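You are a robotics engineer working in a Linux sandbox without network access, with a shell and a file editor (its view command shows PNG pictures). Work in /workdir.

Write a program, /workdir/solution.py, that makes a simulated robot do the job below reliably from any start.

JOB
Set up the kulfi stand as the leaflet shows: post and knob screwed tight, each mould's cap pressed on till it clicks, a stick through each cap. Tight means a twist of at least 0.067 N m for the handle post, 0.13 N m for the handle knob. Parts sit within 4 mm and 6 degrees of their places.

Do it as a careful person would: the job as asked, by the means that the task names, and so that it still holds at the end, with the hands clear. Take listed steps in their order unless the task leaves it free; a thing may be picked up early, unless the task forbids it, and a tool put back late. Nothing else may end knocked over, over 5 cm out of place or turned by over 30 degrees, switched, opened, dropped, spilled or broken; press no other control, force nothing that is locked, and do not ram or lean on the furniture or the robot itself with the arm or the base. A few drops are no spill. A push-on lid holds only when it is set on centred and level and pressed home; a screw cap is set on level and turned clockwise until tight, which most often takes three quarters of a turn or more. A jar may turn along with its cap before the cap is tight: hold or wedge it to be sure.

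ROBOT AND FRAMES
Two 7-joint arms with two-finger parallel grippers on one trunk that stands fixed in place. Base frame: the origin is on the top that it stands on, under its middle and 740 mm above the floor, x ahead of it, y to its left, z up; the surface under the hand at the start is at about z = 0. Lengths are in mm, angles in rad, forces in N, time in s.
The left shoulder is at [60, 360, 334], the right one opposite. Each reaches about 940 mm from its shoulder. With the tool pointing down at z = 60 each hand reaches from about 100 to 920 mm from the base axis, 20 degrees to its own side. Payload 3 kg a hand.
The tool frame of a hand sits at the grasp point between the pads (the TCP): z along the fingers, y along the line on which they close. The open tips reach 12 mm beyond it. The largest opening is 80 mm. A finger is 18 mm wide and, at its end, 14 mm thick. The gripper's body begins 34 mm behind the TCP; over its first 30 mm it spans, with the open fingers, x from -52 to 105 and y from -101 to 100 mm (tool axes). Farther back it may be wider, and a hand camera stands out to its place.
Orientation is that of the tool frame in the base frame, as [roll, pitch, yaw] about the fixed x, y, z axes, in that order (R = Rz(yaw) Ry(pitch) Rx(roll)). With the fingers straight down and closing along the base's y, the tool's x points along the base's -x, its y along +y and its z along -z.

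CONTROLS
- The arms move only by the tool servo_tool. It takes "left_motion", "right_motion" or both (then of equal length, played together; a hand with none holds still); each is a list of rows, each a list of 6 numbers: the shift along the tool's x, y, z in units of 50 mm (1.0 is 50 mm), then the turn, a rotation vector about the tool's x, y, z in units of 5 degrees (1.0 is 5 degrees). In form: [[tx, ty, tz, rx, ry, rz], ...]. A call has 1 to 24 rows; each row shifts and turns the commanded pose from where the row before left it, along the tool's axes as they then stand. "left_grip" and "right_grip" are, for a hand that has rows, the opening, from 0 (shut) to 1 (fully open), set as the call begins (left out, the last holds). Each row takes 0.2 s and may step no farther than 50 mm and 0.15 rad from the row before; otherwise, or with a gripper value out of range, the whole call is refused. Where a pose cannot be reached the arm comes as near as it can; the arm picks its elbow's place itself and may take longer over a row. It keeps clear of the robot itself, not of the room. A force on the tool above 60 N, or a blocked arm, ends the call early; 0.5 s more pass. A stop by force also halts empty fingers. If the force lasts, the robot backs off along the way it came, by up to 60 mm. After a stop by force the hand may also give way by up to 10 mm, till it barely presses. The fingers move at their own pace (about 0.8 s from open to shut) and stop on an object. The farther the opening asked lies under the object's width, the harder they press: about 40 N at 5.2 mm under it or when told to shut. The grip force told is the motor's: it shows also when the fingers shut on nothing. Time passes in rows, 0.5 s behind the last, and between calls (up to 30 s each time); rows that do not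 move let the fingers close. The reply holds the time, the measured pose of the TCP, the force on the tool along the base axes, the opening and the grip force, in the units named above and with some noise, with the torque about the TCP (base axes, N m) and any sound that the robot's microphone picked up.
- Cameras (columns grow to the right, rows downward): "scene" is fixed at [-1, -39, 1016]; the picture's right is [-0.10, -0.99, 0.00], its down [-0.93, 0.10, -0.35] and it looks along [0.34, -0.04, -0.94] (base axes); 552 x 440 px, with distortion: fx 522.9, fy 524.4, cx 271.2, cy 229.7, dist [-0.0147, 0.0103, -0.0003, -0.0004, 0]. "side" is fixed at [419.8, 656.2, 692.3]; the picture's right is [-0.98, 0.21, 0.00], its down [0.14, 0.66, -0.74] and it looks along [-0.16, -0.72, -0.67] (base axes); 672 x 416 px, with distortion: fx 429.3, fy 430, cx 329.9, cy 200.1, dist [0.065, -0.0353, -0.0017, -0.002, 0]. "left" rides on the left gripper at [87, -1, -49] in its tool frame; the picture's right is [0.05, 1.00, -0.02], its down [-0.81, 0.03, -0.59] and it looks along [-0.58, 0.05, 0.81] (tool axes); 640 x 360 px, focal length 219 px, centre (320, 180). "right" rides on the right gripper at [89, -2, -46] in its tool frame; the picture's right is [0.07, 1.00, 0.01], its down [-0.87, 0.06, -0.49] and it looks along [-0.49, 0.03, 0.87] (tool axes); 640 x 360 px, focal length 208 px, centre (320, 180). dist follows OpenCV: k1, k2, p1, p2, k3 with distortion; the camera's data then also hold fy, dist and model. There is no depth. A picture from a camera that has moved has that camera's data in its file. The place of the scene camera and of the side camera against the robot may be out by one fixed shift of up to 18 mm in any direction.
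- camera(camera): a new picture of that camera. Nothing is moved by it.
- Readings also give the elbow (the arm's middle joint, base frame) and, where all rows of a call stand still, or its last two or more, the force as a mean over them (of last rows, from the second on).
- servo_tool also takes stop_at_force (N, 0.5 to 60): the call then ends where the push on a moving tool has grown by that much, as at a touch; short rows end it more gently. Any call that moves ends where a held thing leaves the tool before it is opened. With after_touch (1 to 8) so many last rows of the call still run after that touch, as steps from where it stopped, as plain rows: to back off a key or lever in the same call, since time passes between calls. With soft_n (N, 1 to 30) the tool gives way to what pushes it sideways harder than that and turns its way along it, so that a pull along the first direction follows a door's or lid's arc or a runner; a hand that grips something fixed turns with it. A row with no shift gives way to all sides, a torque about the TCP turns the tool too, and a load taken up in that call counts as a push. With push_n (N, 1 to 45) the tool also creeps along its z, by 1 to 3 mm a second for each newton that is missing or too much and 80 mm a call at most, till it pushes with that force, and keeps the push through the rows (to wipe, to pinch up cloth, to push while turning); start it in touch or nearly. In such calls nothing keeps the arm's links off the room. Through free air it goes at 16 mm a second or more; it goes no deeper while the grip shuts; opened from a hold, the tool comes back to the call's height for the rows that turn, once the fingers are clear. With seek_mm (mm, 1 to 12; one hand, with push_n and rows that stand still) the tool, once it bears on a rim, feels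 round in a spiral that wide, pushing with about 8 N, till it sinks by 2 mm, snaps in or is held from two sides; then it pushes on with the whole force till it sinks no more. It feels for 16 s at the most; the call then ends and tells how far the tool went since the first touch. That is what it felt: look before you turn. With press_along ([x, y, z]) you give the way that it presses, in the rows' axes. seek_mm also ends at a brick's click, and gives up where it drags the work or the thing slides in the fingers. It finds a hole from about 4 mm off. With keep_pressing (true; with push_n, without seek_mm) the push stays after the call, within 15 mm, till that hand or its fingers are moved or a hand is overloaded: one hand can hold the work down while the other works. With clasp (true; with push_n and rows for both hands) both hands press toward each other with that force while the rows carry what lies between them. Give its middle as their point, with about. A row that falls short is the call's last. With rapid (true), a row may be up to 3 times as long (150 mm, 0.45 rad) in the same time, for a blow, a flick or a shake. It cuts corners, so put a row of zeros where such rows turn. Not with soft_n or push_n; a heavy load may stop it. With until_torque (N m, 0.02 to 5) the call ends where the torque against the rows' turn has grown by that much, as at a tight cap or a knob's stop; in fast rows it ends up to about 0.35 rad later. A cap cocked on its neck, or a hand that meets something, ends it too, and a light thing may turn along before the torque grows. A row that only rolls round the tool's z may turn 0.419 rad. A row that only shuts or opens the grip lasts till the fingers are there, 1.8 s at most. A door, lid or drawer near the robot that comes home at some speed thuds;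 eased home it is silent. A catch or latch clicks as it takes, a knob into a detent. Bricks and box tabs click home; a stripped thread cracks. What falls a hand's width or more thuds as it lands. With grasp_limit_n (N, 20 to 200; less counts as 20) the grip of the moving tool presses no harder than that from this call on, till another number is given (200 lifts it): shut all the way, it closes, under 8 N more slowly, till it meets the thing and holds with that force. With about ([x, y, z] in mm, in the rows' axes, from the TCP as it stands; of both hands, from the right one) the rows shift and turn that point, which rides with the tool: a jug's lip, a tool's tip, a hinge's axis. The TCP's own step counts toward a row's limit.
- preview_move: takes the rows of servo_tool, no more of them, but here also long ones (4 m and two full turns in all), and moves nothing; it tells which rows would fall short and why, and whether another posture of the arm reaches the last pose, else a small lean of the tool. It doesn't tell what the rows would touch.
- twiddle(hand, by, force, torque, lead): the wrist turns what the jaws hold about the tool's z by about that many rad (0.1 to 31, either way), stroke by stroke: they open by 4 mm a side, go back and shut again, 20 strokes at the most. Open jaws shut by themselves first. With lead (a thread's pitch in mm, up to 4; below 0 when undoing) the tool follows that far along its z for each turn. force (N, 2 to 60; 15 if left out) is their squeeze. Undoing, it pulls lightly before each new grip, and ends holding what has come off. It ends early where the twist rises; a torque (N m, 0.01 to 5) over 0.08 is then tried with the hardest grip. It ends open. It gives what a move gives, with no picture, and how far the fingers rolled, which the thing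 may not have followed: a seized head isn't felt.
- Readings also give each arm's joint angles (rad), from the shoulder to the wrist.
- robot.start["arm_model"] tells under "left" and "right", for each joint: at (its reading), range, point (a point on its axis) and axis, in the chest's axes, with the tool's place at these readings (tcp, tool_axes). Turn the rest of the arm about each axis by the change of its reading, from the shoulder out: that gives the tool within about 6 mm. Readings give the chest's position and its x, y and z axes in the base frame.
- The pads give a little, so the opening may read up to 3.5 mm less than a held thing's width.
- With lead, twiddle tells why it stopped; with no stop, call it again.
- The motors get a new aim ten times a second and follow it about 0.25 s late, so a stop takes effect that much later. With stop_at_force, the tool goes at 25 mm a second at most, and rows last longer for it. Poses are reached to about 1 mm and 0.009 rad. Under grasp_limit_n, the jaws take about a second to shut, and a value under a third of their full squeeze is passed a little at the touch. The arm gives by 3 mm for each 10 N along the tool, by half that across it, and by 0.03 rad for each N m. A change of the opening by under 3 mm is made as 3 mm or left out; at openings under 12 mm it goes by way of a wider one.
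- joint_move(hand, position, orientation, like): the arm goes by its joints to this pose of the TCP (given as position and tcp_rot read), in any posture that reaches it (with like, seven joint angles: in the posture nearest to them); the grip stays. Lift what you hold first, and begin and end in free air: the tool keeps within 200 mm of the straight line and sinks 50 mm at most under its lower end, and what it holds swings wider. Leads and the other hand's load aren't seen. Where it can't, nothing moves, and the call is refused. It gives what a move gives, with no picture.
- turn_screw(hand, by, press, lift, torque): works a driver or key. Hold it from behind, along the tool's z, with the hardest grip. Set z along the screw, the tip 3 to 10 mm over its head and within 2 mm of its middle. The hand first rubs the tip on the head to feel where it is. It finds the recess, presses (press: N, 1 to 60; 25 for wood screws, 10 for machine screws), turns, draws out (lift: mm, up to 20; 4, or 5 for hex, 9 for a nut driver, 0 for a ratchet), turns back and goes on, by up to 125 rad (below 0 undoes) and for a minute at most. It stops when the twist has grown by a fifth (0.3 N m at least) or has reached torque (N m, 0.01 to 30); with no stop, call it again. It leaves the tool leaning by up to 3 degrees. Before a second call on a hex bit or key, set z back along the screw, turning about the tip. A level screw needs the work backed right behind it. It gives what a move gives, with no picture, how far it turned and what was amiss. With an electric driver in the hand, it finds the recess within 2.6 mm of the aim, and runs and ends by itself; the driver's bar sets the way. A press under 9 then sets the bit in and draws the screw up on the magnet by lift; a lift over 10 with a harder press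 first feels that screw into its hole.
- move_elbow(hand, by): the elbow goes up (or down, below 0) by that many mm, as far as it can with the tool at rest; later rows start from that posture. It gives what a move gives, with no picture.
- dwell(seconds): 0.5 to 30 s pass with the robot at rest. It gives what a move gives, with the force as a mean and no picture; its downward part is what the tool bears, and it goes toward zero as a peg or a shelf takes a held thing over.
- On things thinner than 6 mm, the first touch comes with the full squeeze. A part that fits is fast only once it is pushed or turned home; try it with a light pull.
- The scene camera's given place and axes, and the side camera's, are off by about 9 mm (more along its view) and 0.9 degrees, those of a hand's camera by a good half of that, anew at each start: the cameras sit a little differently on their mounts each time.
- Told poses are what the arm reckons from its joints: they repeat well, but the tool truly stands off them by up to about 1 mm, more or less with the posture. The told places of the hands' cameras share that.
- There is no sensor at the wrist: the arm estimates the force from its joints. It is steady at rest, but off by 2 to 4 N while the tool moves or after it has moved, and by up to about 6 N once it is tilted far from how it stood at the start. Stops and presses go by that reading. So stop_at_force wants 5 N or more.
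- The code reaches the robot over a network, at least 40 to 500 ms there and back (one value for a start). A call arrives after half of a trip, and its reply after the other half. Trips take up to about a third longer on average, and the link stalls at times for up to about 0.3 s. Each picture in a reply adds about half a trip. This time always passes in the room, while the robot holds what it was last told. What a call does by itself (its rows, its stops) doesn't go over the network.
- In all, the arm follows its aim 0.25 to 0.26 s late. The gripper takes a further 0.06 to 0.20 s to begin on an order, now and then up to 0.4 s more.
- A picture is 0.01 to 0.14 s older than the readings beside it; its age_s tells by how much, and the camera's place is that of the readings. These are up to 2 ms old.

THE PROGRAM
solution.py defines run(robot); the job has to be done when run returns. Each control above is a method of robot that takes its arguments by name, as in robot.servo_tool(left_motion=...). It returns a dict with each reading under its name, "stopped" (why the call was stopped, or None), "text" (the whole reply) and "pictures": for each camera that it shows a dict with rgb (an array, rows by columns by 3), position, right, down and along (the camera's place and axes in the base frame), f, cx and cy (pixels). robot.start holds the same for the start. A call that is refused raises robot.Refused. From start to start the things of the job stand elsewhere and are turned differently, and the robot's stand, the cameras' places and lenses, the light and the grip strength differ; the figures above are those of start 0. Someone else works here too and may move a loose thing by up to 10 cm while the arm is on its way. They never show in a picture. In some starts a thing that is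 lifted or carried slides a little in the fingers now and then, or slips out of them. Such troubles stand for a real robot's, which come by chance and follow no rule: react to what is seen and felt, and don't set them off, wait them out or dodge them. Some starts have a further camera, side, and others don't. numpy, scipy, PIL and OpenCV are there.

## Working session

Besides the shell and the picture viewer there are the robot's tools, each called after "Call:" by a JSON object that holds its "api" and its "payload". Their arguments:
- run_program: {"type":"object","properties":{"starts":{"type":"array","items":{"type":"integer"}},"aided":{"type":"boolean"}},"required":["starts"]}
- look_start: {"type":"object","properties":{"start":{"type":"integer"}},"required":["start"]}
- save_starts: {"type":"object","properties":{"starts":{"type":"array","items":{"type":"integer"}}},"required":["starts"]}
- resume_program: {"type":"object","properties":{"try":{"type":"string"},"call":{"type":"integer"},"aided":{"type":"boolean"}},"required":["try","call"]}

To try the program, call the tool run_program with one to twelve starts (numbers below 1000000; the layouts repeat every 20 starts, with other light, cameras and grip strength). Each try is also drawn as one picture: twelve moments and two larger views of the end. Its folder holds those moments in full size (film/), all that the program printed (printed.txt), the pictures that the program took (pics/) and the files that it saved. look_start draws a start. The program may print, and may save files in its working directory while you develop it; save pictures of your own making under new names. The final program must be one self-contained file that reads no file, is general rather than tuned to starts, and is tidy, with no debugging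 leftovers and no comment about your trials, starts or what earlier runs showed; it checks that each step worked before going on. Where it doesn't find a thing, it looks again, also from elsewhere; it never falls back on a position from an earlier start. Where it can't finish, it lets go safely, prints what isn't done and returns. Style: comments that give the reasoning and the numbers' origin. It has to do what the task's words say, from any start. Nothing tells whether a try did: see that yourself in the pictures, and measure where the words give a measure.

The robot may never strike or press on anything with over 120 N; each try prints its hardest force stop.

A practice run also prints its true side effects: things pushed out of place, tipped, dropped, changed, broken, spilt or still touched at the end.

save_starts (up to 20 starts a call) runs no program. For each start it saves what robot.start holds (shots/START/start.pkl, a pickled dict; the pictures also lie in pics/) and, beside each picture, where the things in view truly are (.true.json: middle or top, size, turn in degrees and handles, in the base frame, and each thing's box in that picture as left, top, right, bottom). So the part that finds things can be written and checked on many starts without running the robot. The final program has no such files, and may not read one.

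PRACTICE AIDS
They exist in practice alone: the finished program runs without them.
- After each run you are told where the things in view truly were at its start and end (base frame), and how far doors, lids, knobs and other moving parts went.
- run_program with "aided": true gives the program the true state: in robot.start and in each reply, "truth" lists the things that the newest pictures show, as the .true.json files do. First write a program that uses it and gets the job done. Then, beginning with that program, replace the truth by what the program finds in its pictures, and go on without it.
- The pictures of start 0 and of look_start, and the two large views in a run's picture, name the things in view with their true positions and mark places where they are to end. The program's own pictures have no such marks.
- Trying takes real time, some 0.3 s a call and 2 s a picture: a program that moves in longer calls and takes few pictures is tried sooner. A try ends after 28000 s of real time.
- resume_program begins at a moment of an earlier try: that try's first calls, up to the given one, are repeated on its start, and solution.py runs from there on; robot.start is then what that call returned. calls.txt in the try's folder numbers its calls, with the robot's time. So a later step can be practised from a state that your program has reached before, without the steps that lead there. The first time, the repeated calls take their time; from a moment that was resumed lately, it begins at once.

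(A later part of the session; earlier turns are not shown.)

```bash
cd /workdir; cat dev/p1_motion.py
```

```text
"""Sets up the kulfi stand: post, knob, six moulds, six caps, six sticks.

Lengths are in mm, angles in rad. A hand's pose is [x, y, z, yaw, lean]: the jaws always close
along a level line, and the wrist leans by `lean` toward the heading `yaw`, away from its camera.
Every part is round and upright, so it may be set down with any yaw, but with the lean it was
taken with.
"""
from collections import namedtuple
from itertools import product

import cv2
import numpy as np
from scipy.optimize import least_squares
from scipy.spatial.distance import cdist
from scipy.spatial.transform import Rotation

UP = np.array([0.0, 0.0, 1.0])
CHANCE = np.random.default_rng(0)
TOUCH = 7              # N; the force reading wanders by up to 4 N on the move
WRIST = slice(-5, -3)  # the wrist's two among the balls that cover an arm
HAND = slice(-7, -1)   # all from the forearm's end on, but for the camera
# The camera mast at the robot's middle, as [x, y, radius, top]: its foot, its plate, its pole's low end.
MAST = [[0, 0, 51, 60], *([x, 0, 33, 115] for x in range(-90, 51, 20)), [-8, 0, 24, 150], [-22, 0, 24, 220]]


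class Trouble(Exception):
    """A step did not go as planned; it may be tried again."""


class NoWay(Trouble):
    """A move was ruled out, or the arm fell short of it."""


def unit(angle):
    """Level unit vector(s) with this heading."""
    angle = np.asarray(angle, float)
    return np.stack([np.cos(angle), np.sin(angle), np.zeros_like(angle)], -1)


def heading(vector):
    return np.arctan2(vector[..., 1], vector[..., 0])


def span(vector):
    """Length of a vector's level part."""
    return np.hypot(vector[..., 0], vector[..., 1])


def wrap(angle, period=2 * np.pi):
    return (angle + period / 2) % period - period / 2


def tool_axes(pose):
    """The tool's x, y and z axes as columns, for one pose or many."""
    ahead, lean = unit(pose[..., 3]), pose[..., 4:5]
    x = np.sin(lean) * UP - np.cos(lean) * ahead
    z = -np.cos(lean) * UP - np.sin(lean) * ahead
    return np.stack([x, np.cross(z, x), z], -1)


def shifted(pose, shift=0.0, up=0.0, turn=0.0):
    pose = np.array(pose, float)
    pose[..., :3] += shift + up * UP
    pose[..., 3] += turn
    return pose


def cheapest_first(options):
    return sorted(options, key=lambda option: option[0])


def line(start, end, step=40.0, turn=0.13):
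    """Poses from start (left out) to end; a row may go 50 mm and 0.15 rad at most."""
    way = end - start
    rows = int(max(np.linalg.norm(way[:3]) / step, np.linalg.norm(way[3:]) / turn)) + 1
    return start + way * np.arange(1, rows + 1)[:, None] / rows


def corner_gap(side, above):
    """Distance from a thing, given how far beside it and how far over its top; below 0 inside it."""
    return np.where(np.minimum(side, above) > 0, np.hypot(side, above), np.maximum(side, above))


def gap_to_columns(points, columns):
    """Distance of points (..., 3) from the nearest upright cylinder [x, y, radius, top]."""
    columns = np.asarray(columns, float)
    return corner_gap(span(points[..., None, :2] - columns[:, :2]) - columns[:, 2],
                      points[..., None, 2] - columns[:, 3]).min(-1)


def gap_to_mast(points):
    """Its pole leans back by 1 in 4."""
    return np.minimum(gap_to_columns(points, MAST), np.hypot(points[..., 0] + (points[..., 2] - 100) / 4, points[..., 1]) - 25)


def hand_rods(opening):
    """The hand's underside as rods along its y: [x, z, inner |y|, outer |y|], 2.5 apart.
    The outlines were measured in pictures that one hand took of the other."""
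    half = opening / 2
    outlines = [(half, half + 14, [(-9, -6), (-9, 12), (9, 12), (9, -6)]),                   # fingertips
                (half, half + 19, [(-10, -20), (-10, -6), (10, -6), (10, -20)]),
                (half, half + 28, [(-11, -34), (-11, -20), (11, -20), (11, -34)]),
                (0, 103, [(-31, -110), (-19, -34), (19, -34), (31, -110)]),                  # body
                (0, 95, [(-35, -150), (-35, -110), (35, -110), (35, -150)]),                 # wrist
                (0, 28, [(-44, -150), (-44, -110), (44, -110), (44, -150)]),
                (0, 18, [(-54, -84), (-54, -45), (-22, -45)]),                               # box on its back
                (0, 7, [(27, -90), (78, -68)]),                                              # camera's bracket
                (0, 16, [(71, -65), (98, -48), (112, -71), (88, -88)])]                      # camera
    return np.array([[*point, inner, outer] for inner, outer, corners in outlines for a, b in zip(corners, corners[1:])
                     for point in np.linspace(a, b, int(span(np.subtract(a, b)) / 2.5) + 2)])


def droop(lean):
    """How far the fingers, and the rest of the hand, reach below the TCP."""
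    x, z = hand_rods(0).T[:2]
    depths = z * np.cos(lean) - x * np.sin(lean)
    return np.array([depths[z > -30].max(), depths[z < -30].max()])


def clearance(poses, opening, columns):
    """The least gap between the hand and the columns, for each pose."""
    (x, z, inner, outer), columns = hand_rods(opening).T[:, :, None], np.array(columns, float)
    gaps = []
    for pose in poses:
        near = columns[span(columns - pose[:4]) - columns[:, 2] < 170]
        offset, (cos, sin, _) = near[:, :2] - pose[:2], unit(pose[4])
        ahead, aside = offset @ unit(pose[3])[:2], np.abs(offset @ unit(pose[3] + np.pi / 2)[:2])
        side = np.hypot(ahead + x * cos + z * sin, aside - np.clip(aside, inner, outer)) - near[:, 2]
        gaps.append(corner_gap(side, pose[2] + x * sin - z * cos - near[:, 3]).min(initial=99))
    return np.array(gaps)


def keeps_clear(way, opening, columns):
    """Whether the hand stays 5 from things, or nearly as far as it is at the way's end."""
    gaps = clearance(np.concatenate([line(a, b, 8 if b[2] < a[2] - 1 else 48) for a, b in zip(way, way[1:])]), opening, columns)
    return gaps.min() >= min(5, gaps[-1] - 1)


class Room:
    """Where the arms' links may not go. The robot keeps clear of itself, but not of the room.

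    The kit lies in the corner of a counter. Measured from the stand, along the counter's edges,
    the back wall is 380 ahead, and the side wall 625 to the right with a window in it. The
    leaflet leans toward the back wall at 50 degrees, from 200 ahead, left of the stand.
    """
    # Boxes as (lowest corner, highest corner) in [ahead, left, up].
    BOXES = np.array([[[380, -3e3, -3e3], [3e3, 3e3, 3e3]],      # back wall
                      [[85, -3e3, 770], [3e3, 3e3, 3e3]],        # shelf on it
                      [[240, -3e3, 675], [3e3, 3e3, 3e3]],       # room for the shelf's brackets
                      [[-3e3, -3e3, -3e3], [3e3, -625, 3e3]],    # side wall
                      [[-3e3, -3e3, 410], [-270, -595, 3e3]],    # window frame
                      [[-3e3, -3e3, 410], [-255, -555, 500]]])   # window sill

    def __init__(self):
        self.origin, self.axes = np.zeros(3), np.eye(3)

    def anchor(self, origin, yaw):
        self.origin, self.axes = origin.copy(), np.stack([unit(yaw), unit(yaw + np.pi / 2), UP], 1)

    def place(self, ahead, left):
        return self.origin + self.axes @ [ahead, left, 0]

    def gap(self, points):
        local = (points - self.origin) @ self.axes
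        outside = np.maximum(self.BOXES[:, 0] - local[..., None, :], local[..., None, :] - self.BOXES[:, 1])
        to_box = np.linalg.norm(np.maximum(outside, 0), axis=-1) + np.minimum(outside.max(-1), 0)
        to_leaflet = np.maximum((local - [200, 0, 0]) @ [-0.77, 0, 0.64], -50 - local[..., 1])
        return np.min([gap_to_mast(points), to_box.min(-1), to_leaflet], 0)


class Arm:
    """One arm: its readings, a model of its joints, and moves that are checked before they run."""

    def __init__(self, robot, name, room):
        self.robot, self.name, self.room = robot, name, room
        self.side = 1 if name == "left" else -1
        model, chest = robot.start["arm_model"][name], np.array(robot.start["chest position"])
        self.at, self.limits = np.array(model["at"]), np.array(model["range"])
        self.joint_axes = np.array(model["axis"])
        self.joint_points = np.array(model["point"] + [model["tcp"]]) + chest
        self.model_tool = np.array(model["tool_axes"]).T
        self.base = self.joint_points[0] * [1, 1, 0]
        self.forearm_sense = np.sign(self.joint_axes[4] @ (self.joint_points[5] - self.joint_points[3]))
        self.mount, self.held, self.other, self.cornered, self.heard = np.zeros(6), None, None, False, ""
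        self.read(robot.start)
        self.source = self.pose

    def read(self, reply):
        def get(key):
            return np.array(reply[f"{self.name}_{key}"], float)
        self.joints, self.opening = get("joint angles"), float(get("opening"))
        self.position = get("position")
        self.axes = Rotation.from_euler("xyz", get("tcp_rot")).as_matrix()
        self.push = reply.get(f"{self.name}_mean force", get("ft_force"))[2]
        self.twist, self.squeeze = get("torque")[2], float(get("finger_force"))
        self.heard += str(reply.get("heard", ""))
        yaw, lean = heading(self.axes[:, 1]) - np.pi / 2, np.arctan2(self.axes[2, 0], -self.axes[2, 2])
        self.pose = self.on_lap(np.array([*self.position, yaw, lean]), self.joints)
        self.aim, self.aim_axes = self.pose, self.axes

    def on_lap(self, pose, joints):
        """The hand turns by more than a full circle; its joints tell on which lap the yaw is."""
        off = pose[..., 3] - self.bearing(pose) - self.side * (joints[..., 4] + joints[..., 6])
        return shifted(pose, turn=wrap(off) - off)

    def bearing(self, point):
        return heading(point[..., :3] - self.base)

    # ---- the model -------------------------------------------------------------------------

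    def forward(self, joints):
        """Joint axes, joint points with the TCP last, and tool axes, for rows of joint angles."""
        turn = np.tile(np.eye(3), (len(joints), 1, 1))
        axes, points = [], [np.tile(self.joint_points[0], (len(joints), 1))]
        for axis, link, angle in zip(self.joint_axes, np.diff(self.joint_points, axis=0), (joints - self.at).T):
            axes.append(turn @ axis)
            turn = turn @ Rotation.from_rotvec(angle[:, None] * axis).as_matrix()
            points.append(points[-1] + turn @ link)
        return np.stack(axes, 1), np.stack(points, 1), turn @ self.model_tool

    def solve(self, joints, poses, free=1.0):
        """Least joint motion that reaches the poses, which is how the robot itself moves."""
        goal = tool_axes(poses)
        for _ in range(14):
            axes, points, tool = self.forward(joints)
            error = np.c_[(poses[:, :3] - points[:, 7]) / 1000,
                          Rotation.from_matrix(goal @ tool.swapaxes(1, 2)).as_rotvec()]
            reached = np.abs(error).max(1) < 1e-3
            if reached.all():
                break
            slope = np.concatenate([np.cross(axes, points[:, 7:] - points[:, :7]) / 1000, axes], 2) * free
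            step = (slope @ np.linalg.solve(slope.swapaxes(1, 2) @ slope + 1e-4 * np.eye(6), error[..., None]))[..., 0]
            joints = joints + step / np.maximum(1, np.abs(step).max(1, keepdims=True) / 0.4)
        return joints, reached

    def seed(self, poses, roll):
        bearing, seed = self.bearing(poses), np.tile([0, 0, 0, 2.2, 0, 0.9, 0], (len(poses), 1))
        seed[:, 0], seed[:, 4], seed[:, 6] = -self.side * bearing, roll, self.side * (poses[:, 3] - bearing) - roll
        return seed

    def upright(self, poses):
        """Joint angles with the elbow straight up (third joint at zero), and about how many mm the
        hand could stray before they would no longer do; below 0 they don't."""
        joints, reached = self.solve(self.seed(poses, 0), poses, (np.arange(7) != 2)[:, None])
        # A joint at its end makes the robot throw the elbow about, and so does a forearm that rolls
        # far under a nearly stretched wrist. The last joint also has to make up for the elbow's creep.
        roll = 1 + 2 * np.clip(joints[:, 5] - 0.6, 0, 0.3) - np.abs(joints[:, 4])
        slack = np.min([300 * self.to_limit(joints, [0.085] * 6 + [0.25]), self.room_gap(joints) - 15, 60 * roll], 0)
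        return joints, np.where(reached, slack, -500)

    def rolled(self, poses, roll):
        """The same with the forearm rolled by that angle. The hand sits 88 beside the forearm's
        axis, so it can then come down much nearer to the arm's base."""
        joints = self.seed(poses, roll) + [0, 0.4, 0, 0.5, 0, -0.9, 0]
        for _ in range(2):
            joints, reached = self.solve(joints, poses, (np.arange(7) != 4)[:, None])
        joints[:, 6] = self.limits[6].mean() + wrap(joints[:, 6] - self.limits[6].mean())
        return joints, np.where(reached, self.slack(joints), -500)

    def slack(self, joints):
        middles, radii = self.balls(joints)
        to_shoulder = gap_to_columns(middles[:, WRIST], [[*self.base[:2], 72, 420]]) - radii[WRIST]
        return np.min([300 * self.to_limit(joints, 0.085), self.room_gap(joints) - 8, to_shoulder.min(1) - 15], 0)

    def balls(self, joints):
        """Middles and radii of balls that cover upper arm, shoulder, elbow, forearm (which passes the
        wrist on its right), wrist, hand and camera."""
        axes, points, tool = self.forward(joints)
        balls = [(points[:, 1] + share * (points[:, 2] - points[:, 1]), 58) for share in (0.35, 0.6, 0.85)]
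        balls += [(points[:, joint] + out * axes[:, joint], 56) for joint, out in ((1, -78), (1, 78), (3, -58), (3, 58))]
        balls += [(points[:, 5] - back * axes[:, 4] * self.forearm_sense - right * axes[:, 5], radius)
                  for back, right, radius in ((340, 0, 60), (230, 0, 60), (120, 70, 45), (0, 76, 56), (0, 0, 56))]
        balls += [(points[:, 7] + tool @ middle, radius) for *middle, radius in
                  ([0, 0, -240, 50], [0, 0, -135, 45], [0, 72, -65, 35], [0, -72, -65, 35], [90, 0, -68, 25])]
        return np.stack([middle for middle, _ in balls], 1), np.array([radius for _, radius in balls])

    def room_gap(self, joints):
        middles, radii = self.balls(joints)
        to_shoulder = np.linalg.norm(middles - self.other.joint_points[1], axis=-1) - 120
        to_base = gap_to_columns(middles, [[*self.other.base[:2], 85, 334]])
        return (np.min([self.room.gap(middles), to_shoulder, to_base], 0) - radii).min(1)

    def gap_to_other(self, joints):
        (middles, radii), (others, _) = self.balls(joints), self.other.balls(self.other.joints[None])
        return (np.linalg.norm(middles[:, :, None] - others[0], axis=-1) - radii - radii[:, None]).min((1, 2))

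    def crowding(self, joints):
        """By how much the arm is too near the rest of the robot for joint_move, which asks far more
        room than rows do: 60 from the mast, 85 from the other arm, 105 from the bases."""
        middles, radii = self.balls(joints)
< truncated lines 291-296 >
... def to_limit(self, joints, margins=0.015):
        return (np.minimum(joints - self.limits[:, 0], self.limits[:, 1] - joints) - margins).min(1)

    def eased(self, poses):
        """The poses, each moved from or toward the arm's base as far as joints and room require."""
        offsets = np.arange(-140, 260, 10)
        tries = shifted(np.repeat(poses[:, None], len(offsets), 1), unit(self.bearing(poses))[:, None] * offsets[:, None])
        slack = self.upright(tries.reshape(-1, 5))[1].reshape(tries.shape[:2])
        # Higher up, the hand also has to stay off its own shoulder.
        slack = np.minimum(slack, span(tries[..., :3] - self.base) - np.minimum(60 + tries[..., 2], 220))
        return tries[np.arange(len(poses)), np.argmin(np.abs(offsets) - 5 * np.minimum(slack, 0), 1)]

    def hover(self, pose, lift):
        """A pose over this one; near an arm's base it also has to draw back the way the wrist leans."""
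        back = np.copysign(0.4 * lift, pose[4]) * unit(pose[3])
        poses = shifted(np.tile(pose, (4, 1)), np.arange(4)[:, None] * back, up=lift)
        slacks = [self.upright(poses)[1] + 3, *(span(poses[:, :3] - arm.base) - 155 for arm in (self, self.other))]
        return poses[np.argmax(np.clip(slacks, -40, 0).sum(0))]

    def follow(self, joints, poses):
        """These joint angles and those at each of the poses; None if one is out of reach."""
        postures = [joints]
        for pose in poses:
            ahead, reached = self.solve(postures[-1][None], pose[None])
            if not reached[0] or self.to_limit(ahead)[0] < 0:
                return None
            postures.append(ahead[0])
        return np.array(postures)

    def can_follow(self, poses, most_roll=np.pi):
        postures = self.follow(self.joints, poses)
        if postures is None:
            return False
        gaps, rolls = self.room_gap(postures), np.abs(postures[:, 4])
        return gaps.min() >= min(0, gaps[0] - 3) and rolls.max() <= max(most_roll, rolls[0] + 0.6)

    def free_space(self, joints, columns, opening):
        """A test of postures for a way that starts with these joint angles: the hand keeps 8 from
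        things and gains height as it goes, and the arms stay 30 apart; or no less so than at the start."""
        hand = np.array([[x, side * y, z] for x, z, inner, outer in hand_rods(opening)[::5] for side in (-1, 1)
                         for y in np.linspace(inner, outer, int(outer - inner) // 20 + 2)])
        if self.held:
            hand = np.r_[hand, (self.held.rims() - self.position) @ self.axes]
        origin = self.forward(joints[None])[1][0, 7]

        def margins(postures):
            _, points, tool = self.forward(postures)
            corners = points[:, 7:] + hand @ tool.swapaxes(1, 2)
            return np.stack([gap_to_columns(corners, columns).min(1) - 8, self.slack(postures), self.gap_to_other(postures) - 30,
                             corners[..., 2].min(1) - 40 - np.minimum(0.4 * span(points[:, 7] - origin), 110)], 1)

        least = np.minimum(margins(joints[None]) - 2, 0)
        return lambda postures: (margins(postures) > least).all(1)

    def retreat(self, joints, pose, is_free):
        """Poses that lead from a tight place to where the arm has room to swing, and its joint angles
        there. Of many chance steps, the few that gain most room and height are followed further."""
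        ways, postures = np.array([[pose, pose]]), joints[None]
        for _ in range(40):
            lack = self.crowding(postures) + np.maximum(190 - ways[:, -1, 2], 0)
            best = np.resize(np.argsort(lack - 0.3 * np.minimum(self.slack(postures), 30))[:8], 64)
            ways, postures = ways[best], postures[best]
            steps = 0.5 * (ways[:, -1] - ways[:, -2]) + CHANCE.uniform(-1, 1, (64, 5)) * [10, 10, 10, 0.05, 0.05]
            ahead, good = self.solve(postures, ways[:, -1] + steps)
            good &= is_free(ahead) & (np.abs(ahead - postures).max(1) < 0.15)
            if not lack[best[0]] or not good.any():
                break
            ways, postures = np.concatenate([ways, ways[:, -1:] + steps[:, None]], 1)[good], ahead[good]
        return ways[0, 1:], postures[0]

    def way_out(self, joints, is_free, height):
        """A way in joint angles from any posture to an upright one in the open ahead, and its last
        pose; or None. It is found by growing a tree of short, clear steps toward random aims."""
        poses = np.array([[*(self.base + reach * unit(bearing) + (height + 20) * UP), bearing + turn, lean]
                          for reach in (330, 450) for bearing in self.side * np.array([-0.9, -0.45, 0])
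                          for turn in np.arange(-3, 3.1, 0.75) for lean in (0, 0.5)])
        goals, slack = self.upright(poses)
        most = self.crowding(joints[None])[0] + 10
        good = (slack > 5) & (self.crowding(goals) < most)
        poses, goals = poses[good], goals[good]

        def clear(starts, ends):
            ways = np.linspace(starts, ends, int(np.abs(ends - starts).max() / 0.05) + 2)[1:]
            postures = ways.reshape(-1, 7)
            return (is_free(postures) & (self.crowding(postures) < most)).reshape(len(ways), -1).all(0)

        tree, parents = joints[None], [0]
        for _ in range(70 * good.any()):
            aims = goals[CHANCE.integers(len(goals), size=32)]
            aims[8:] += (joints - aims[8:]) * CHANCE.random((24, 1)) + CHANCE.normal(0, 0.6, (24, 7))
            near = cdist(aims, tree).argmin(1)
            steps = aims - tree[near]
            steps /= np.maximum(np.linalg.norm(steps, axis=1) / CHANCE.uniform(0.05, 0.4, 32), 1)[:, None]
            good = clear(tree[near], tree[near] + steps)
            tree, parents = np.r_[tree, (tree[near] + steps)[good]], parents + list(near[good])
            distances = cdist(tree, goals)
            node, goal = np.unravel_index(distances.argmin(), distances.shape)
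            if clear(tree[node], goals[goal]):
                way = [goals[goal]]
                while node:
                    if not clear(way[0], tree[parents[node]]):
                        way.insert(0, tree[node])
                    node = parents[node]
                return np.array([joints, *way]), poses[goal]
        return None

    # ---- moves -----------------------------------------------------------------------------

    def rows(self, poses):
        """A row at the present aim stands still, even where a swing has left the jaws aslant."""
        rows, position, axes = [], self.aim[:3], self.aim_axes
        for pose in poses:
            goal = self.aim_axes if (pose == self.aim).all() else tool_axes(pose)
            turn = Rotation.from_matrix(axes.T @ goal).as_rotvec()
            rows.append(np.r_[axes.T @ (pose[:3] - position) / 50, np.degrees(turn) / 5].round(6).tolist())
            position, axes = pose[:3], goal
        return rows

    def may_follow(self, poses, most_roll=1.75):
        """Whether the way suits the model, without the forearm flipping over, and the robot too,
        which knows its distance from itself."""
        return self.can_follow(poses, most_roll) and not self.objection(poses)

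    def objection(self, poses):
        """What the robot has against the way; empty if nothing."""
        poses = poses[np.unique(np.linspace(0, len(poses) - 1, 24).round().astype(int))]
        try:
            reply = self.robot.preview_move(**{f"{self.name}_motion": self.rows(poses)})
        except self.robot.Refused as refusal:
            return str(refusal)
        return reply["text"] if any("fall short" in key for key in reply) else ""

    def play(self, poses, opening=None, pressing=False, **options):
        """Runs the poses; True if a stop that was asked for ended them.

        Rows count from the robot's aim. In free air that is the measured pose; while the hand
        is `pressing`, the aim lies beyond it, and the arm's give makes the force.
        """
        if (poses != self.aim).any() and not self.can_follow(poses):
            raise NoWay(f"the {self.name} arm has no safe way there")
        if opening is not None:
            options[f"{self.name}_grip"] = float(np.clip(opening / 80, 0, 1))
        for first in range(0, len(poses), 24):
            chunk = poses[first:first + 24]
            reply = self.robot.servo_tool(**{f"{self.name}_motion": self.rows(chunk)}, **options)
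            self.read(reply)
            if any("out of reach" in key for key in reply):
                raise NoWay(f"the {self.name} arm fell short")
            if reply["stopped"]:
                if "stop_at_force" in options or "until_torque" in options:
                    return True
                raise Trouble(reply["stopped"])
            if pressing:
                self.aim, self.aim_axes = chunk[-1], tool_axes(chunk[-1])
        return False

    def move(self, pose, step=40.0, turn=0.13, rest=0, **options):
        return self.play(np.array([*line(self.aim, pose, step, turn)] + [pose] * rest), **options)

    def settle(self, pose, **options):
        """Moves there, then takes out what the joints' friction has left of the way."""
        self.move(pose, rest=1, **options)
        for _ in range(2):
            if span(self.pose - pose) > 0.4 or np.abs(self.axes - tool_axes(pose)).max() > 0.006:
                self.move(pose, rest=1)

    def grip(self, opening, **options):
        self.play(self.aim[None], opening, **options)

    def feel(self, poses):
        """Goes down through the poses; True if it bears on something first. Friction shifts the
        force reading where a joint turns back, so a stop only counts if the hand gets no farther."""
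        height = np.inf
        while len(poses) and self.play(poses, stop_at_force=TOUCH):
            if self.pose[2] > height - 1:
                return True
            height = self.pose[2]
            poses = poses[poses[:, 2] < height - 1]
        return False

    def relax(self):
        """Takes back any push, and reads the gripper anew."""
        self.move(self.pose, 4, rest=2)

    def joint_move(self, position, axes, joints):
        turn = Rotation.from_matrix(axes).as_euler("xyz")
        try:
            self.read(reply := self.robot.joint_move(hand=self.name, position=position.tolist(),
                                                     orientation=turn.tolist(), like=joints.tolist()))
        except self.robot.Refused:
            return False
        if reply["stopped"]:
            raise Trouble(reply["stopped"])
        return np.abs(np.diff(self.balls(np.array([self.joints, joints]))[0][:, 5:], axis=0)).max() < 40

    def swing(self, way):
        """Follows a way in joint angles, in steps so short that the robot takes no detour."""
        steps = np.concatenate([np.linspace(a, b, int(np.abs(b - a).max() / 0.3) + 2)[1:] for a, b in zip(way, way[1:])])
        _, points, tool = self.forward(steps)
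        self.cornered = True
        return all(self.joint_move(*step) for step in zip(points[:, 7], tool, steps))

    def straighten(self):
        """The elbow creeps sideways from move to move; this puts it back up, the hand at rest."""
        joints, slack = self.upright(self.pose[None])
        if np.abs(self.joints - joints).max() > 0.15 and slack[0] > -3 and not self.twisted():
            self.joint_move(self.position, self.axes, joints[0])

    def twisted(self):
        """Whether forearm or elbow are far from where the upright posture has them."""
        joints, slack = self.upright(self.pose[None])
        return abs(self.joints[4] - joints[0, 4]) > 1 or abs(np.sin(self.joints[1]) * np.sin(self.joints[2])) > 0.65 \
            or slack[0] < -25 and np.abs(self.joints - joints).max() > 0.4

    def break_out(self, columns, height):
        """Brings a cornered or twisted arm back to where the plain routes work."""
        if self.cornered or self.twisted():
            poses = line(self.pose, self.hover(self.pose, 30), 10)
            if keeps_clear(np.r_[poses[::-1], [self.pose]], self.opening, columns) and self.may_follow(poses):
                self.play(poses)
            for _ in range(6):
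                poses = self.retreat(self.joints, self.pose, self.free_space(self.joints, columns, self.opening))[0]
                if len(poses) > 1 and self.may_follow(poses, np.pi):
                    self.play(poses)
                found = self.way_out(self.joints, self.free_space(self.joints, columns, self.opening), height)
                if found and self.swing(found[0]):
                    self.cornered = False
                    return

    def route(self, start, end, height):
        """Up to `height`, round the arm's base on an arc, and down to the end."""
        def polar(pose):
            return np.array([span(pose[:3] - self.base), self.bearing(pose), max(pose[2], height), *pose[3:]])
        a, b = polar(start), polar(end)
        length = np.linalg.norm((b - a)[:3] * [1, max(a[0], b[0], 350), 1])
        arc = np.linspace(a, b, int(max(length / 38, np.linalg.norm((b - a)[3:]) / 0.125)) + 2)
        arc[:, :3] = self.base + arc[:, :1] * unit(arc[:, 1]) + arc[:, 2:3] * UP
        corners = [start, *self.eased(np.r_[line(start, arc[0]), arc[1:], line(arc[-1], end)][:-1]), end]
        return np.concatenate([line(p, q, 48, 0.14) for p, q in zip(corners, corners[1:])])

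    def ways_to(self, pose, height):
        """The plain route there, then one on which the wrist first turns in the open, ahead of the robot."""
        yield self.route(self.pose, pose, height)
        bearing = -0.6 * self.side
        via = np.array([*(self.base + 420 * unit(bearing) + height * UP), pose[3] - self.bearing(pose) + bearing, pose[4]])
        via = self.eased(via[None])[0]
        yield np.r_[self.route(self.pose, via, height), self.route(via, pose, height)]

    def rise(self, height):
        if self.pose[2] < height - 2:
            self.play(self.route(self.pose, self.eased(shifted(self.pose, up=height - self.pose[2])[None])[0], height))
        self.straighten()

    def travel(self, pose, height, opening=None):
        """The fingers open or shut only once the hand is above everything."""
        if abs(self.joints[2]) > 0.2 or opening is not None and abs(opening - self.opening) > 2:
            self.rise(height)
        for way in self.ways_to(pose, height):
            if self.may_follow(way):
                return self.play(np.r_[way, [pose]], opening)
        raise NoWay(f"the {self.name} arm can't get there")

    def view(self):
        """A new picture from this hand, with the fingers blanked out."""
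        view = View(self.robot.camera(camera=self.name)["pictures"][self.name], self.mount)
        for side in (-1, 1):
            finger = [[x, side * (self.opening / 2 + y), z] for x in (-12, 12)
                      for y, z in ((1, 14), (17, 14), (1, -36), (32, -36))]
            view.hide(self.position + finger @ self.axes.T)
        return view
```

```bash
cd /workdir; cat dev/p2_vision.py
```

```text
# ---- seeing --------------------------------------------------------------------------------

# The kit at its middle size; all parts share one scale, which is measured on the stand.
# A part is seen by the outline of a cylinder (`radius`, from `low` to `high` over its foot).
# `tint` weighs red, green and blue so that this outline's inside is the brighter side, against
# the dark boards as well as the pale counter. `least` is the likeness that clutter stays under.
Kind = namedtuple("Kind", "name height width radius low high tint least profile", defaults=[None])
STAND = Kind("stand", 53, 179, 89.5, 6.5, 6.5, None, 0.19)            # mirror-like: any edge counts
POST = Kind("post", 86, 16, 8, 75, 75, (-1.2, -1, 2.8), 0.45)         # the bright shoulder round its stud
KNOB = Kind("knob", 25, 31, 15.4, 12, 22, (-2, 0, 1.4), 0.42)         # the black head
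MOULD = Kind("mould", 85, 42, 19.4, 85, 85, (-0.6, -0.3, -0.1), 0.4)  # the dark mouth in its bright rim
CAP = Kind("cap", 18, 48, 23.8, 0, 11.5, (-2, 2.2, 0), 0.42)          # the green skirt
STICK = Kind("stick", 130, 6, 3, 0, 130, (1.2, 1.8, -2.2), 0.36)      # pale wood
STICK_END = STICK._replace(low=92, tint=(2, 0, -1.8), least=0.25)     # what shows of it over a cap
HOLE = Kind("hole", 0, 7.4, 3.7, 0, 0, (0, -1, 0), 0)                 # a cap's hole
SOCKETS = [Kind("socket", 22, 2 * radius + 10, radius, 22, 22, (-1, -0.5, 0), 0.6)
           for radius in (14.5, 8.5, 3.7)]                            # dark holes of the boards' empty holders
SEATS = 61.3 * unit(np.arange(6) * np.pi / 3)                         # the stand's six rings
# A part that has fallen over shows its whole `profile`: (radius, height) from its foot up.
FALLEN = {kind: kind._replace(tint=tint, least=least, profile=profile) for kind, tint, least, profile in (
    (POST, (-3, 0, 3.5), 0.45, ((8, 0), (8, 75), (3, 75), (3, 86))),
    (KNOB, KNOB.tint, 0.42, ((8, 0), (8, 11), (15.4, 11), (15.4, 22), (13, 25))),
    (MOULD, (-3.5, -2.5, 6.3), 0.45, ((9.5, 0), (20.8, 85))),
    (CAP, CAP.tint, 0.42, ((23.8, 0), (23.8, 11.5))),
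    (STICK, STICK.tint, 0.42, ((3, 1), (3, 129))))}


class Part:
    """A thing of the kit. `place` holds the middle of its foot and a small turn (a rotation vector),
    in the axes of its holder: the stand, a hand, or with none the robot's base."""

    def __init__(self, kind, foot, scale, holder=None):
        self.kind, self.scale, self.holder = kind, scale, holder
        self.place, self.rest_axes = np.array([*foot, 0, 0, 0], float), np.eye(3)
        self.likeness, self.fallen, self.misses = 0.0, False, 0

    @property
    def position(self):
        if self.holder is None:
            return self.place[:3].copy()
        return self.holder.position + self.holder.axes @ self.place[:3]

    @property
    def axes(self):
        own = Rotation.from_rotvec(self.place[3:]).as_matrix() @ self.rest_axes
        return own if self.holder is None else self.holder.axes @ own

    @property
    def look(self):
        return FALLEN[self.kind] if self.fallen else self.kind

    @property
    def middle(self):
        return self.at(UP * self.kind.height / 2)

    @property
    def width(self):
        return self.scale[0] * self.kind.width

    def at(self, local):
        return self.position + self.scale * local @ self.axes.T

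    def held_by(self, holder):
        origin, axes = (holder.position, holder.axes) if holder else (0, np.eye(3))
        part = Part(self.kind, (self.position - origin) @ axes, self.scale, holder)
        part.rest_axes, part.fallen = axes.T @ self.axes, self.fallen
        return part

    def reversed(self):
        """The part turned end for end, with its thick body where it is."""
        part = Part(self.kind, self.at(UP * self.kind.high), self.scale)
        part.rest_axes, part.likeness, part.fallen = self.axes * [-1, 1, -1], self.likeness, True
        return part

    def rims(self, margin=0.0):
        """Points round both ends of a cylinder that holds the part."""
        return self.at(np.concatenate([circle(self.kind.width / 2 + margin, height, 12)[0] for height in (-margin, self.kind.height)]))

    def columns(self):
        """Upright cylinders that cover the part; the thin one is a stud, boss or stick."""
        if self.fallen:
            spine = self.at(np.linspace(0, self.kind.height, 8)[:, None] * UP)
            return [[x, y, self.width / 2, z + self.width / 2 * span(self.axes[:, 2])] for x, y, z in spine]
        wide = self.at(UP * (self.kind.high if self.kind is CAP else self.kind.height))
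        thin = self.at(UP * self.kind.height)
        return [[*wide[:2], self.width / 2, wide[2]], [*thin[:2], min(self.width / 2, 7), thin[2]]]


def circle(radius, height, count):
    outward = unit(np.arange(count) * 2 * np.pi / count)
    return radius * outward + height * UP, np.cross(UP, outward)


def silhouette(profile, eye, shares):
    """The points at these shares of the way round a turned profile, as seen from `eye` (..., 3)."""
    corners = np.array([*profile, *np.multiply(profile, (-1, 1))[::-1], profile[0]])
    lengths = np.r_[0, np.cumsum(span(np.diff(corners, axis=0)))]
    aside, height, radius = (np.interp(shares * lengths[-1], lengths, values) for values in (*corners.T, np.abs(corners[:, 0])))
    # Of an end that faces the eye, the far half of its rim stands out; else the near half.
    nearer = np.sqrt(np.abs(radius ** 2 - aside ** 2)) * np.sign((height - height.mean()) * (height - eye[..., 2:]))
    toward = unit(heading(eye))[..., None, :]
    return nearer[..., None] * toward + aside[:, None] * np.cross(UP, toward) + height[:, None] * UP


def outline(kind, eye, count):
    """Points and anticlockwise tangents of what is seen from `eye` (..., 3), in the part's axes."""
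    if kind.profile:
        points, ahead = (silhouette(kind.profile, eye, (np.arange(count) + start) / count) for start in (0.5, 0.52))
        return points, ahead - points
    if kind is STAND:
        # The base's rim, the hub, and for each seat its ring's two edges and its collar.
        circles = [circle(kind.radius, kind.high, 4 * count), circle(9, 55, count // 3)]
        circles += [(seat + points, tangents) for seat in SEATS for points, tangents in
                    (circle(radius, height, count // 3) for radius, height in ((21.1, 52.3), (17.9, 52.3), (15.9, 11.5)))]
        return [np.concatenate(column) for column in zip(*circles)]
    # The wall shows within this angle of the eye's side; there the outline is the lower circle.
    facing = np.arccos(kind.radius / np.maximum(span(eye), kind.radius))[..., None]
    angle = wrap((np.arange(count) + 0.5) * 2 * np.pi / count) + 0 * facing
    height = np.where(np.abs(angle) < facing, kind.low, kind.high)
    upward = np.zeros(count)
    if kind in (STICK, STICK_END):
        # Most points go on its two sides, above the tube that it may stand in.
        ends = np.abs(np.sin((np.arange(count) + 0.5) * 2 * np.pi / count)) < 0.25
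        upward = np.where(ends, 0, (-1) ** np.arange(count))
        angle = np.where(ends, angle, upward * facing)
        height = np.where(ends, height, kind.high - 0.72 * (kind.high - kind.low) * np.cumsum(~ends) / np.sum(~ends))
    outward = unit(heading(eye)[..., None] + angle)
    tangents = np.where(upward[:, None] == 0, np.cross(UP, outward), upward[:, None] * UP)
    return kind.radius * outward + height[..., None] * UP, tangents


class View:
    """A picture and its camera. `mount` corrects the camera's told place: a shift and a turn in
    its own axes, shared by all pictures of that camera."""

    def __init__(self, picture, mount):
        self.mount, self.told_position = mount, np.array(picture["position"], float)
        self.told_axes = np.array([picture[key] for key in ("right", "down", "along")], float).T
        self.focal, self.centre = picture["f"], np.array([picture["cx"], picture["cy"]]) - 0.5
        # The offset keeps the grain of dark places from counting as contrast.
        self.colours = picture["rgb"].astype(np.float32) + 15

    @property
    def eye(self):
        return self.told_position + self.told_axes @ self.mount[:3]

    def pixels(self, points):
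        local = (points - self.eye) @ (self.told_axes @ Rotation.from_rotvec(self.mount[3:]).as_matrix())
        return self.centre + self.focal * local[..., :2] / np.maximum(local[..., 2:], 1)

    def hide(self, corners):
        """Blanks out a convex thing that is in the way."""
        hull = cv2.convexHull(self.pixels(corners).clip(-5e3, 5e3).astype(np.int32))
        cv2.fillConvexPoly(self.colours, hull, (np.nan,) * 3)

    def colour(self, pixels):
        """Colours at these pixels; NaN where they are hidden or outside the picture."""
        flat = pixels.reshape(len(pixels), -1, 2).clip(-9, 5e3).astype(np.float32)
        colours = cv2.remap(self.colours, flat, None, cv2.INTER_LINEAR, borderValue=(np.nan,) * 3)
        return colours.reshape(*pixels.shape[:-1], 3)

    def edge(self, points, tangents):
        """The outline's pixels and its outward normals in the picture."""
        pixels = self.pixels(points)
        along = self.pixels(points + tangents) - pixels
        return pixels, along[..., ::-1] * [-1, 1] / (span(along)[..., None] + 1e-9)


def contrast(kind, inside, outside):
    change = 2 * (inside - outside) / (inside + outside)
    return np.abs(change).sum(-1) if kind.tint is None else change @ np.float32(kind.tint)


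def likeness(views, part, feet, slack=2.5, count=12, turns=None):
    """How much each of many places looks like the part, from about 0 (nothing) to 1. With `turns`,
    it has other axes at each place.

    Colours are compared `slack` mm to each side of the outline. A straight edge scores nothing,
    since its far side counts against it, and a printed picture doesn't keep its place when it is
    seen from elsewhere.
    """
    kind, total, seen = part.look, np.zeros(len(feet)), np.zeros(len(feet))
    turns = np.broadcast_to(part.axes if turns is None else turns, (len(feet), 3, 3))
    middle = feet + part.scale * (kind.low + kind.high) / 2 * turns[..., 2]
    for view in views:
        shown = np.flatnonzero((np.abs(view.pixels(middle) - view.centre) < view.centre + 20).all(1))
        for some in np.array_split(shown, len(shown) // 4000 + 1) if len(shown) else []:
            eyes = np.einsum("ni,nij->nj", view.eye - feet[some], turns[some]) / part.scale
            points, tangents = (local @ turns[some].swapaxes(1, 2) for local in outline(kind, eyes, count))
            pixels, normals = view.edge(feet[some, None] + part.scale * points, tangents)
            reach = np.maximum(1, slack * view.focal / np.linalg.norm(view.eye - middle[some], axis=1))
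            step = normals * reach[:, None, None]
            votes = np.tanh(2.5 * contrast(kind, view.colour(pixels - step), view.colour(pixels + step)))
            if kind.tint is None:
                # Clutter changes along the outline as much as across it.
                step = step[..., ::-1] * [1, -1]
                votes -= np.tanh(2.5 * contrast(kind, view.colour(pixels - step), view.colour(pixels + step)))
            total[some] += np.nansum(votes, 1) / votes.shape[1]
            seen[some] += np.isfinite(votes).mean(1)
    return total / np.maximum(seen, 0.7 * min(len(views), 3))


Match = namedtuple("Match", "view part points normals offsets weights")


def match(view, part, reach):
    """Looks across the part's outline, `reach` pixels each way, for the edges of the picture."""
    points, tangents = outline(part.look, (view.eye - part.position) @ part.axes / part.scale, 48)
    pixels, normals = view.edge(part.at(points), tangents @ part.axes.T)
    steps = np.arange(-reach - 1.5, reach + 1.6, 0.5)
    across = pixels[:, None] + steps[:, None] * normals[:, None]
    profile = np.mean([view.colour(across + side * normals[:, None, ::-1] * [1, -1]) for side in (-1, 0, 1)], 0)
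    # One mean for the whole profile, so that a blurred edge isn't drawn to its dark side.
    change = (profile[:, :-4] - profile[:, 4:]) / profile.mean(1, keepdims=True)
    strength = np.nan_to_num(contrast(part.look, 1 + change / 2, 1 - change / 2))
    steps = steps[2:-2]
    peak = (strength * np.exp(-0.5 * (steps / reach) ** 2))[:, 1:-1]
    peak = 1 + np.argmax(peak * (strength[:, 1:-1] >= np.maximum(strength[:, :-2], strength[:, 2:])), 1)
    before, best, after = (strength[np.arange(len(peak)), peak + k] for k in (-1, 0, 1))
    good = (best > 0.1) & (best >= np.maximum(before, after))
    shift = steps[peak] + 0.25 * (after - before) / np.maximum(2 * best - before - after, 1e-6)
    offsets = (pixels * normals).sum(1) + shift
    return Match(view, part, points[good], normals[good], offsets[good], np.tanh(3 * best[good]))


def misfit(found):
    """Pixels by which the edges lie outside the outline."""
    return found.offsets - (found.view.pixels(found.part.at(found.points)) * found.normals).sum(1)


def adjust(matches, free, tolerance=0.5):
    """Fits arrays in place to the edges. `free` lists (array, what it was thought to be, spread)."""
    prior = np.concatenate([before for _, before, _ in free])
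    spread = np.concatenate([np.broadcast_to(each, len(array)) for array, _, each in free])
    loose = spread > 0

    def residuals(change):
        values = prior.copy()
        values[loose] += change * spread[loose]
        for array, _, _ in free:
            array[:], values = values[:len(array)], values[len(array):]
        errors = []
        for found in matches:
            error = misfit(found)
            if found.part.kind is not STAND and len(error):
                # Blur and glare swell an outline by up to half a pixel; that tells nothing of its distance.
                error = error - 0.5 * np.tanh(2 * error.mean()) * (1 - span(found.normals.mean(0))) ** 2
            errors.append(np.arcsinh(error / tolerance) * found.weights)
        # Neighbouring edge points err together, so each counts for less than a whole measurement.
        return np.concatenate([change, 0.5 * np.concatenate(errors)])

    start = (np.concatenate([array for array, _, _ in free]) - prior)[loose] / spread[loose]
    residuals(least_squares(residuals, start, method="lm", xtol=1e-4, ftol=1e-4).x)


def fit(views, parts, free, reaches=(5, 3, 2)):
    """Draws the parts' outlines onto the edges, by changing the (array, spread) pairs in `free`."""
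    free = [(array, array.copy(), spread) for array, spread in free]
    for reach in reaches:
        matches = [match(view, part, reach) for view in views for part in parts]
        adjust([found for found in matches if len(found.points) > 12] or matches, free)


def in_sight(views, part):
    """In how many of the pictures the part's outline would show; a half-hidden one counts half."""
    points = part.at(outline(part.look, UP, 24)[0])
    return sum(np.isfinite(view.colour(view.pixels(points))).mean() for view in views)


def grid(middle, reach, step, heights=(0,)):
    steps = np.arange(-(reach // step), reach // step + 1) * step
    points = np.stack(np.meshgrid(steps, steps, heights), -1).reshape(-1, 3)
    return middle + points[span(points) <= reach]


def align(views, stand, marks, feet, yaws, slack=2.5):
    """Puts the stand where its marks look best, of all these places and turns. Over 1 is convincing."""
    scores = []
    for yaw in yaws:
        stand.place[5] = yaw
        scores.append(np.mean([likeness(views, mark, feet + mark.position - stand.position, slack) / mark.kind.least
                               for mark in marks], 0))
    yaw, foot = np.unravel_index(np.argmax(scores), np.shape(scores))
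    stand.place[:3], stand.place[5] = feet[foot], yaws[yaw]
    return np.max(scores)


def find_empty_stand(view, feet, yaws, scales, slack):
    stands = [Part(STAND, feet[0], np.array([scale], float)) for scale in scales]
    for stand in stands:
        stand.likeness = align([view], stand, [stand], feet, yaws, slack) * STAND.least
    return max(stands, key=lambda stand: stand.likeness)


def spot(views, kind, scale, feet):
    """Parts of this kind, at those of the places that look like one."""
    scores = likeness(views, Part(kind, feet[0], scale), feet)
    found = []
    while len(found) < 9 and scores.max() > 0.7 * kind.least:
        part = Part(kind, feet[scores.argmax()], scale)
        scores[span(feet - part.position) < max(14, 0.8 * kind.width)] = -1
        refine(views, part)
        found.append(part.reversed() if kind is CAP and boss_shows(views, part) < -0.15 else part)
    return [part for part in found if part.likeness > kind.least]


def spot_fallen(views, kind, scale, ground):
    """What looks most like a part of this kind on its side, over any of these places. The best of
    many chance guesses are shaken, less and less, and each keeps what suits the pictures best."""
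    part, radius = Part(kind, ground[0], scale).reversed(), scale[0] * np.mean(FALLEN[kind].profile, 0)[0]

    def judge(guesses, slack, count):
        turns = Rotation.from_euler("yz", guesses[:, 3:]).as_matrix()
        halves = scale * kind.height / 2 * turns[..., 2]
        possible = (np.abs(turns[:, 2, 2]) < 0.4) & (guesses[:, 2] - np.abs(halves[:, 2]) > ground[:, 2].min() + 0.4 * radius - 2)
        return possible * likeness(views, part, guesses[:, :3] - halves, slack, count, turns)

    # A guess is the middle's x, y and z, the axis's tilt and its heading.
    guesses = np.c_[CHANCE.choice(ground, 150000), np.zeros((150000, 2))]
    guesses += CHANCE.normal([0, 0, radius + 2, np.pi / 2, 0], [1, 1, 2, 0.1, 10], guesses.shape)
    guesses = guesses[np.argsort(-judge(guesses, 3, 12))[:1024]]
    for shake in np.geomspace(5, 0.7, 14):
        steps = CHANCE.normal(0, shake, (len(guesses), 8192 // len(guesses), 6))
        steps[:, 0] = 0
        tries = guesses[:, None] + steps[..., :5] * [1, 1, 1, 2 / kind.height, 2 / kind.height]
        tries[..., :3] += steps[..., 5:] * kind.height / 30 * unit(tries[..., 4])
        scores = judge(tries.reshape(-1, 5), 1.5 + shake / 4, 24).reshape(len(tries), -1)
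        guesses = tries[np.arange(len(tries)), scores.argmax(1)][np.argsort(-scores.max(1))[:max(len(tries) // 2, 32)]]
    part.rest_axes = Rotation.from_euler("yz", guesses[0, 3:]).as_matrix()
    part.place[:3] += guesses[0, :3] - part.middle
    either_way = part, part.reversed()
    for part in either_way:
        refine(views, part)
    return max(either_way, key=lambda part: part.likeness)


def boss_shows(views, cap):
    """Above 0 if the cap is the right way round: its dark hole then shows at the end of its boss."""
    scores = []
    for height in (CAP.height, CAP.high - CAP.height, 1.5):
        hole = Part(HOLE, cap.at(height * UP), cap.scale)
        scores.append(likeness(views, hole, hole.position[None], 2, 24)[0])
    return scores[0] - max(scores[1:])


def refine(views, part, spread=3.0):
    # Of upright parts, only a cap is flat enough to rest aslant, on the edge of a board.
    tilt = 0.08 if part.kind is CAP and part.holder is None else 0
    # A stick's round ends show too faintly to give its height.
    spreads = [spread, spread, spread * (part.kind is not STICK), tilt, tilt, 0]
    fit(views, [part], [(part.place, [4, 4, 4, 0.1, 0.1, 0.1] if part.fallen else spreads)], (4, 2))
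    part.likeness = likeness(views, part, part.position[None], 1.5, 48 if part.fallen else 24)[0]


def counter_heading(views):
    """The way that most level edges run (walls, leaflet, boards), within 45 degrees of straight ahead."""
    yaws, votes = np.radians(np.arange(-45, 45)), 0
    for view in views:
        grey = np.sqrt(np.nan_to_num(view.colours).mean(2))
        grey = cv2.normalize(grey, None, 0, 255, cv2.NORM_MINMAX, cv2.CV_8U)
        ends = cv2.createLineSegmentDetector().detect(grey)[0].reshape(-1, 2, 2)
        rays = np.dstack([(ends - view.centre) / view.focal, np.ones((len(ends), 2))]) @ view.told_axes.T
        level = rays / -rays[..., 2:]
        off = wrap(heading(level[:, 1] - level[:, 0]) - yaws[:, None], np.pi / 2)
        votes += np.exp(-(off / 0.04) ** 2) @ span(ends[:, 1] - ends[:, 0]) ** 1.5
    return yaws[np.argmax(votes)]
```

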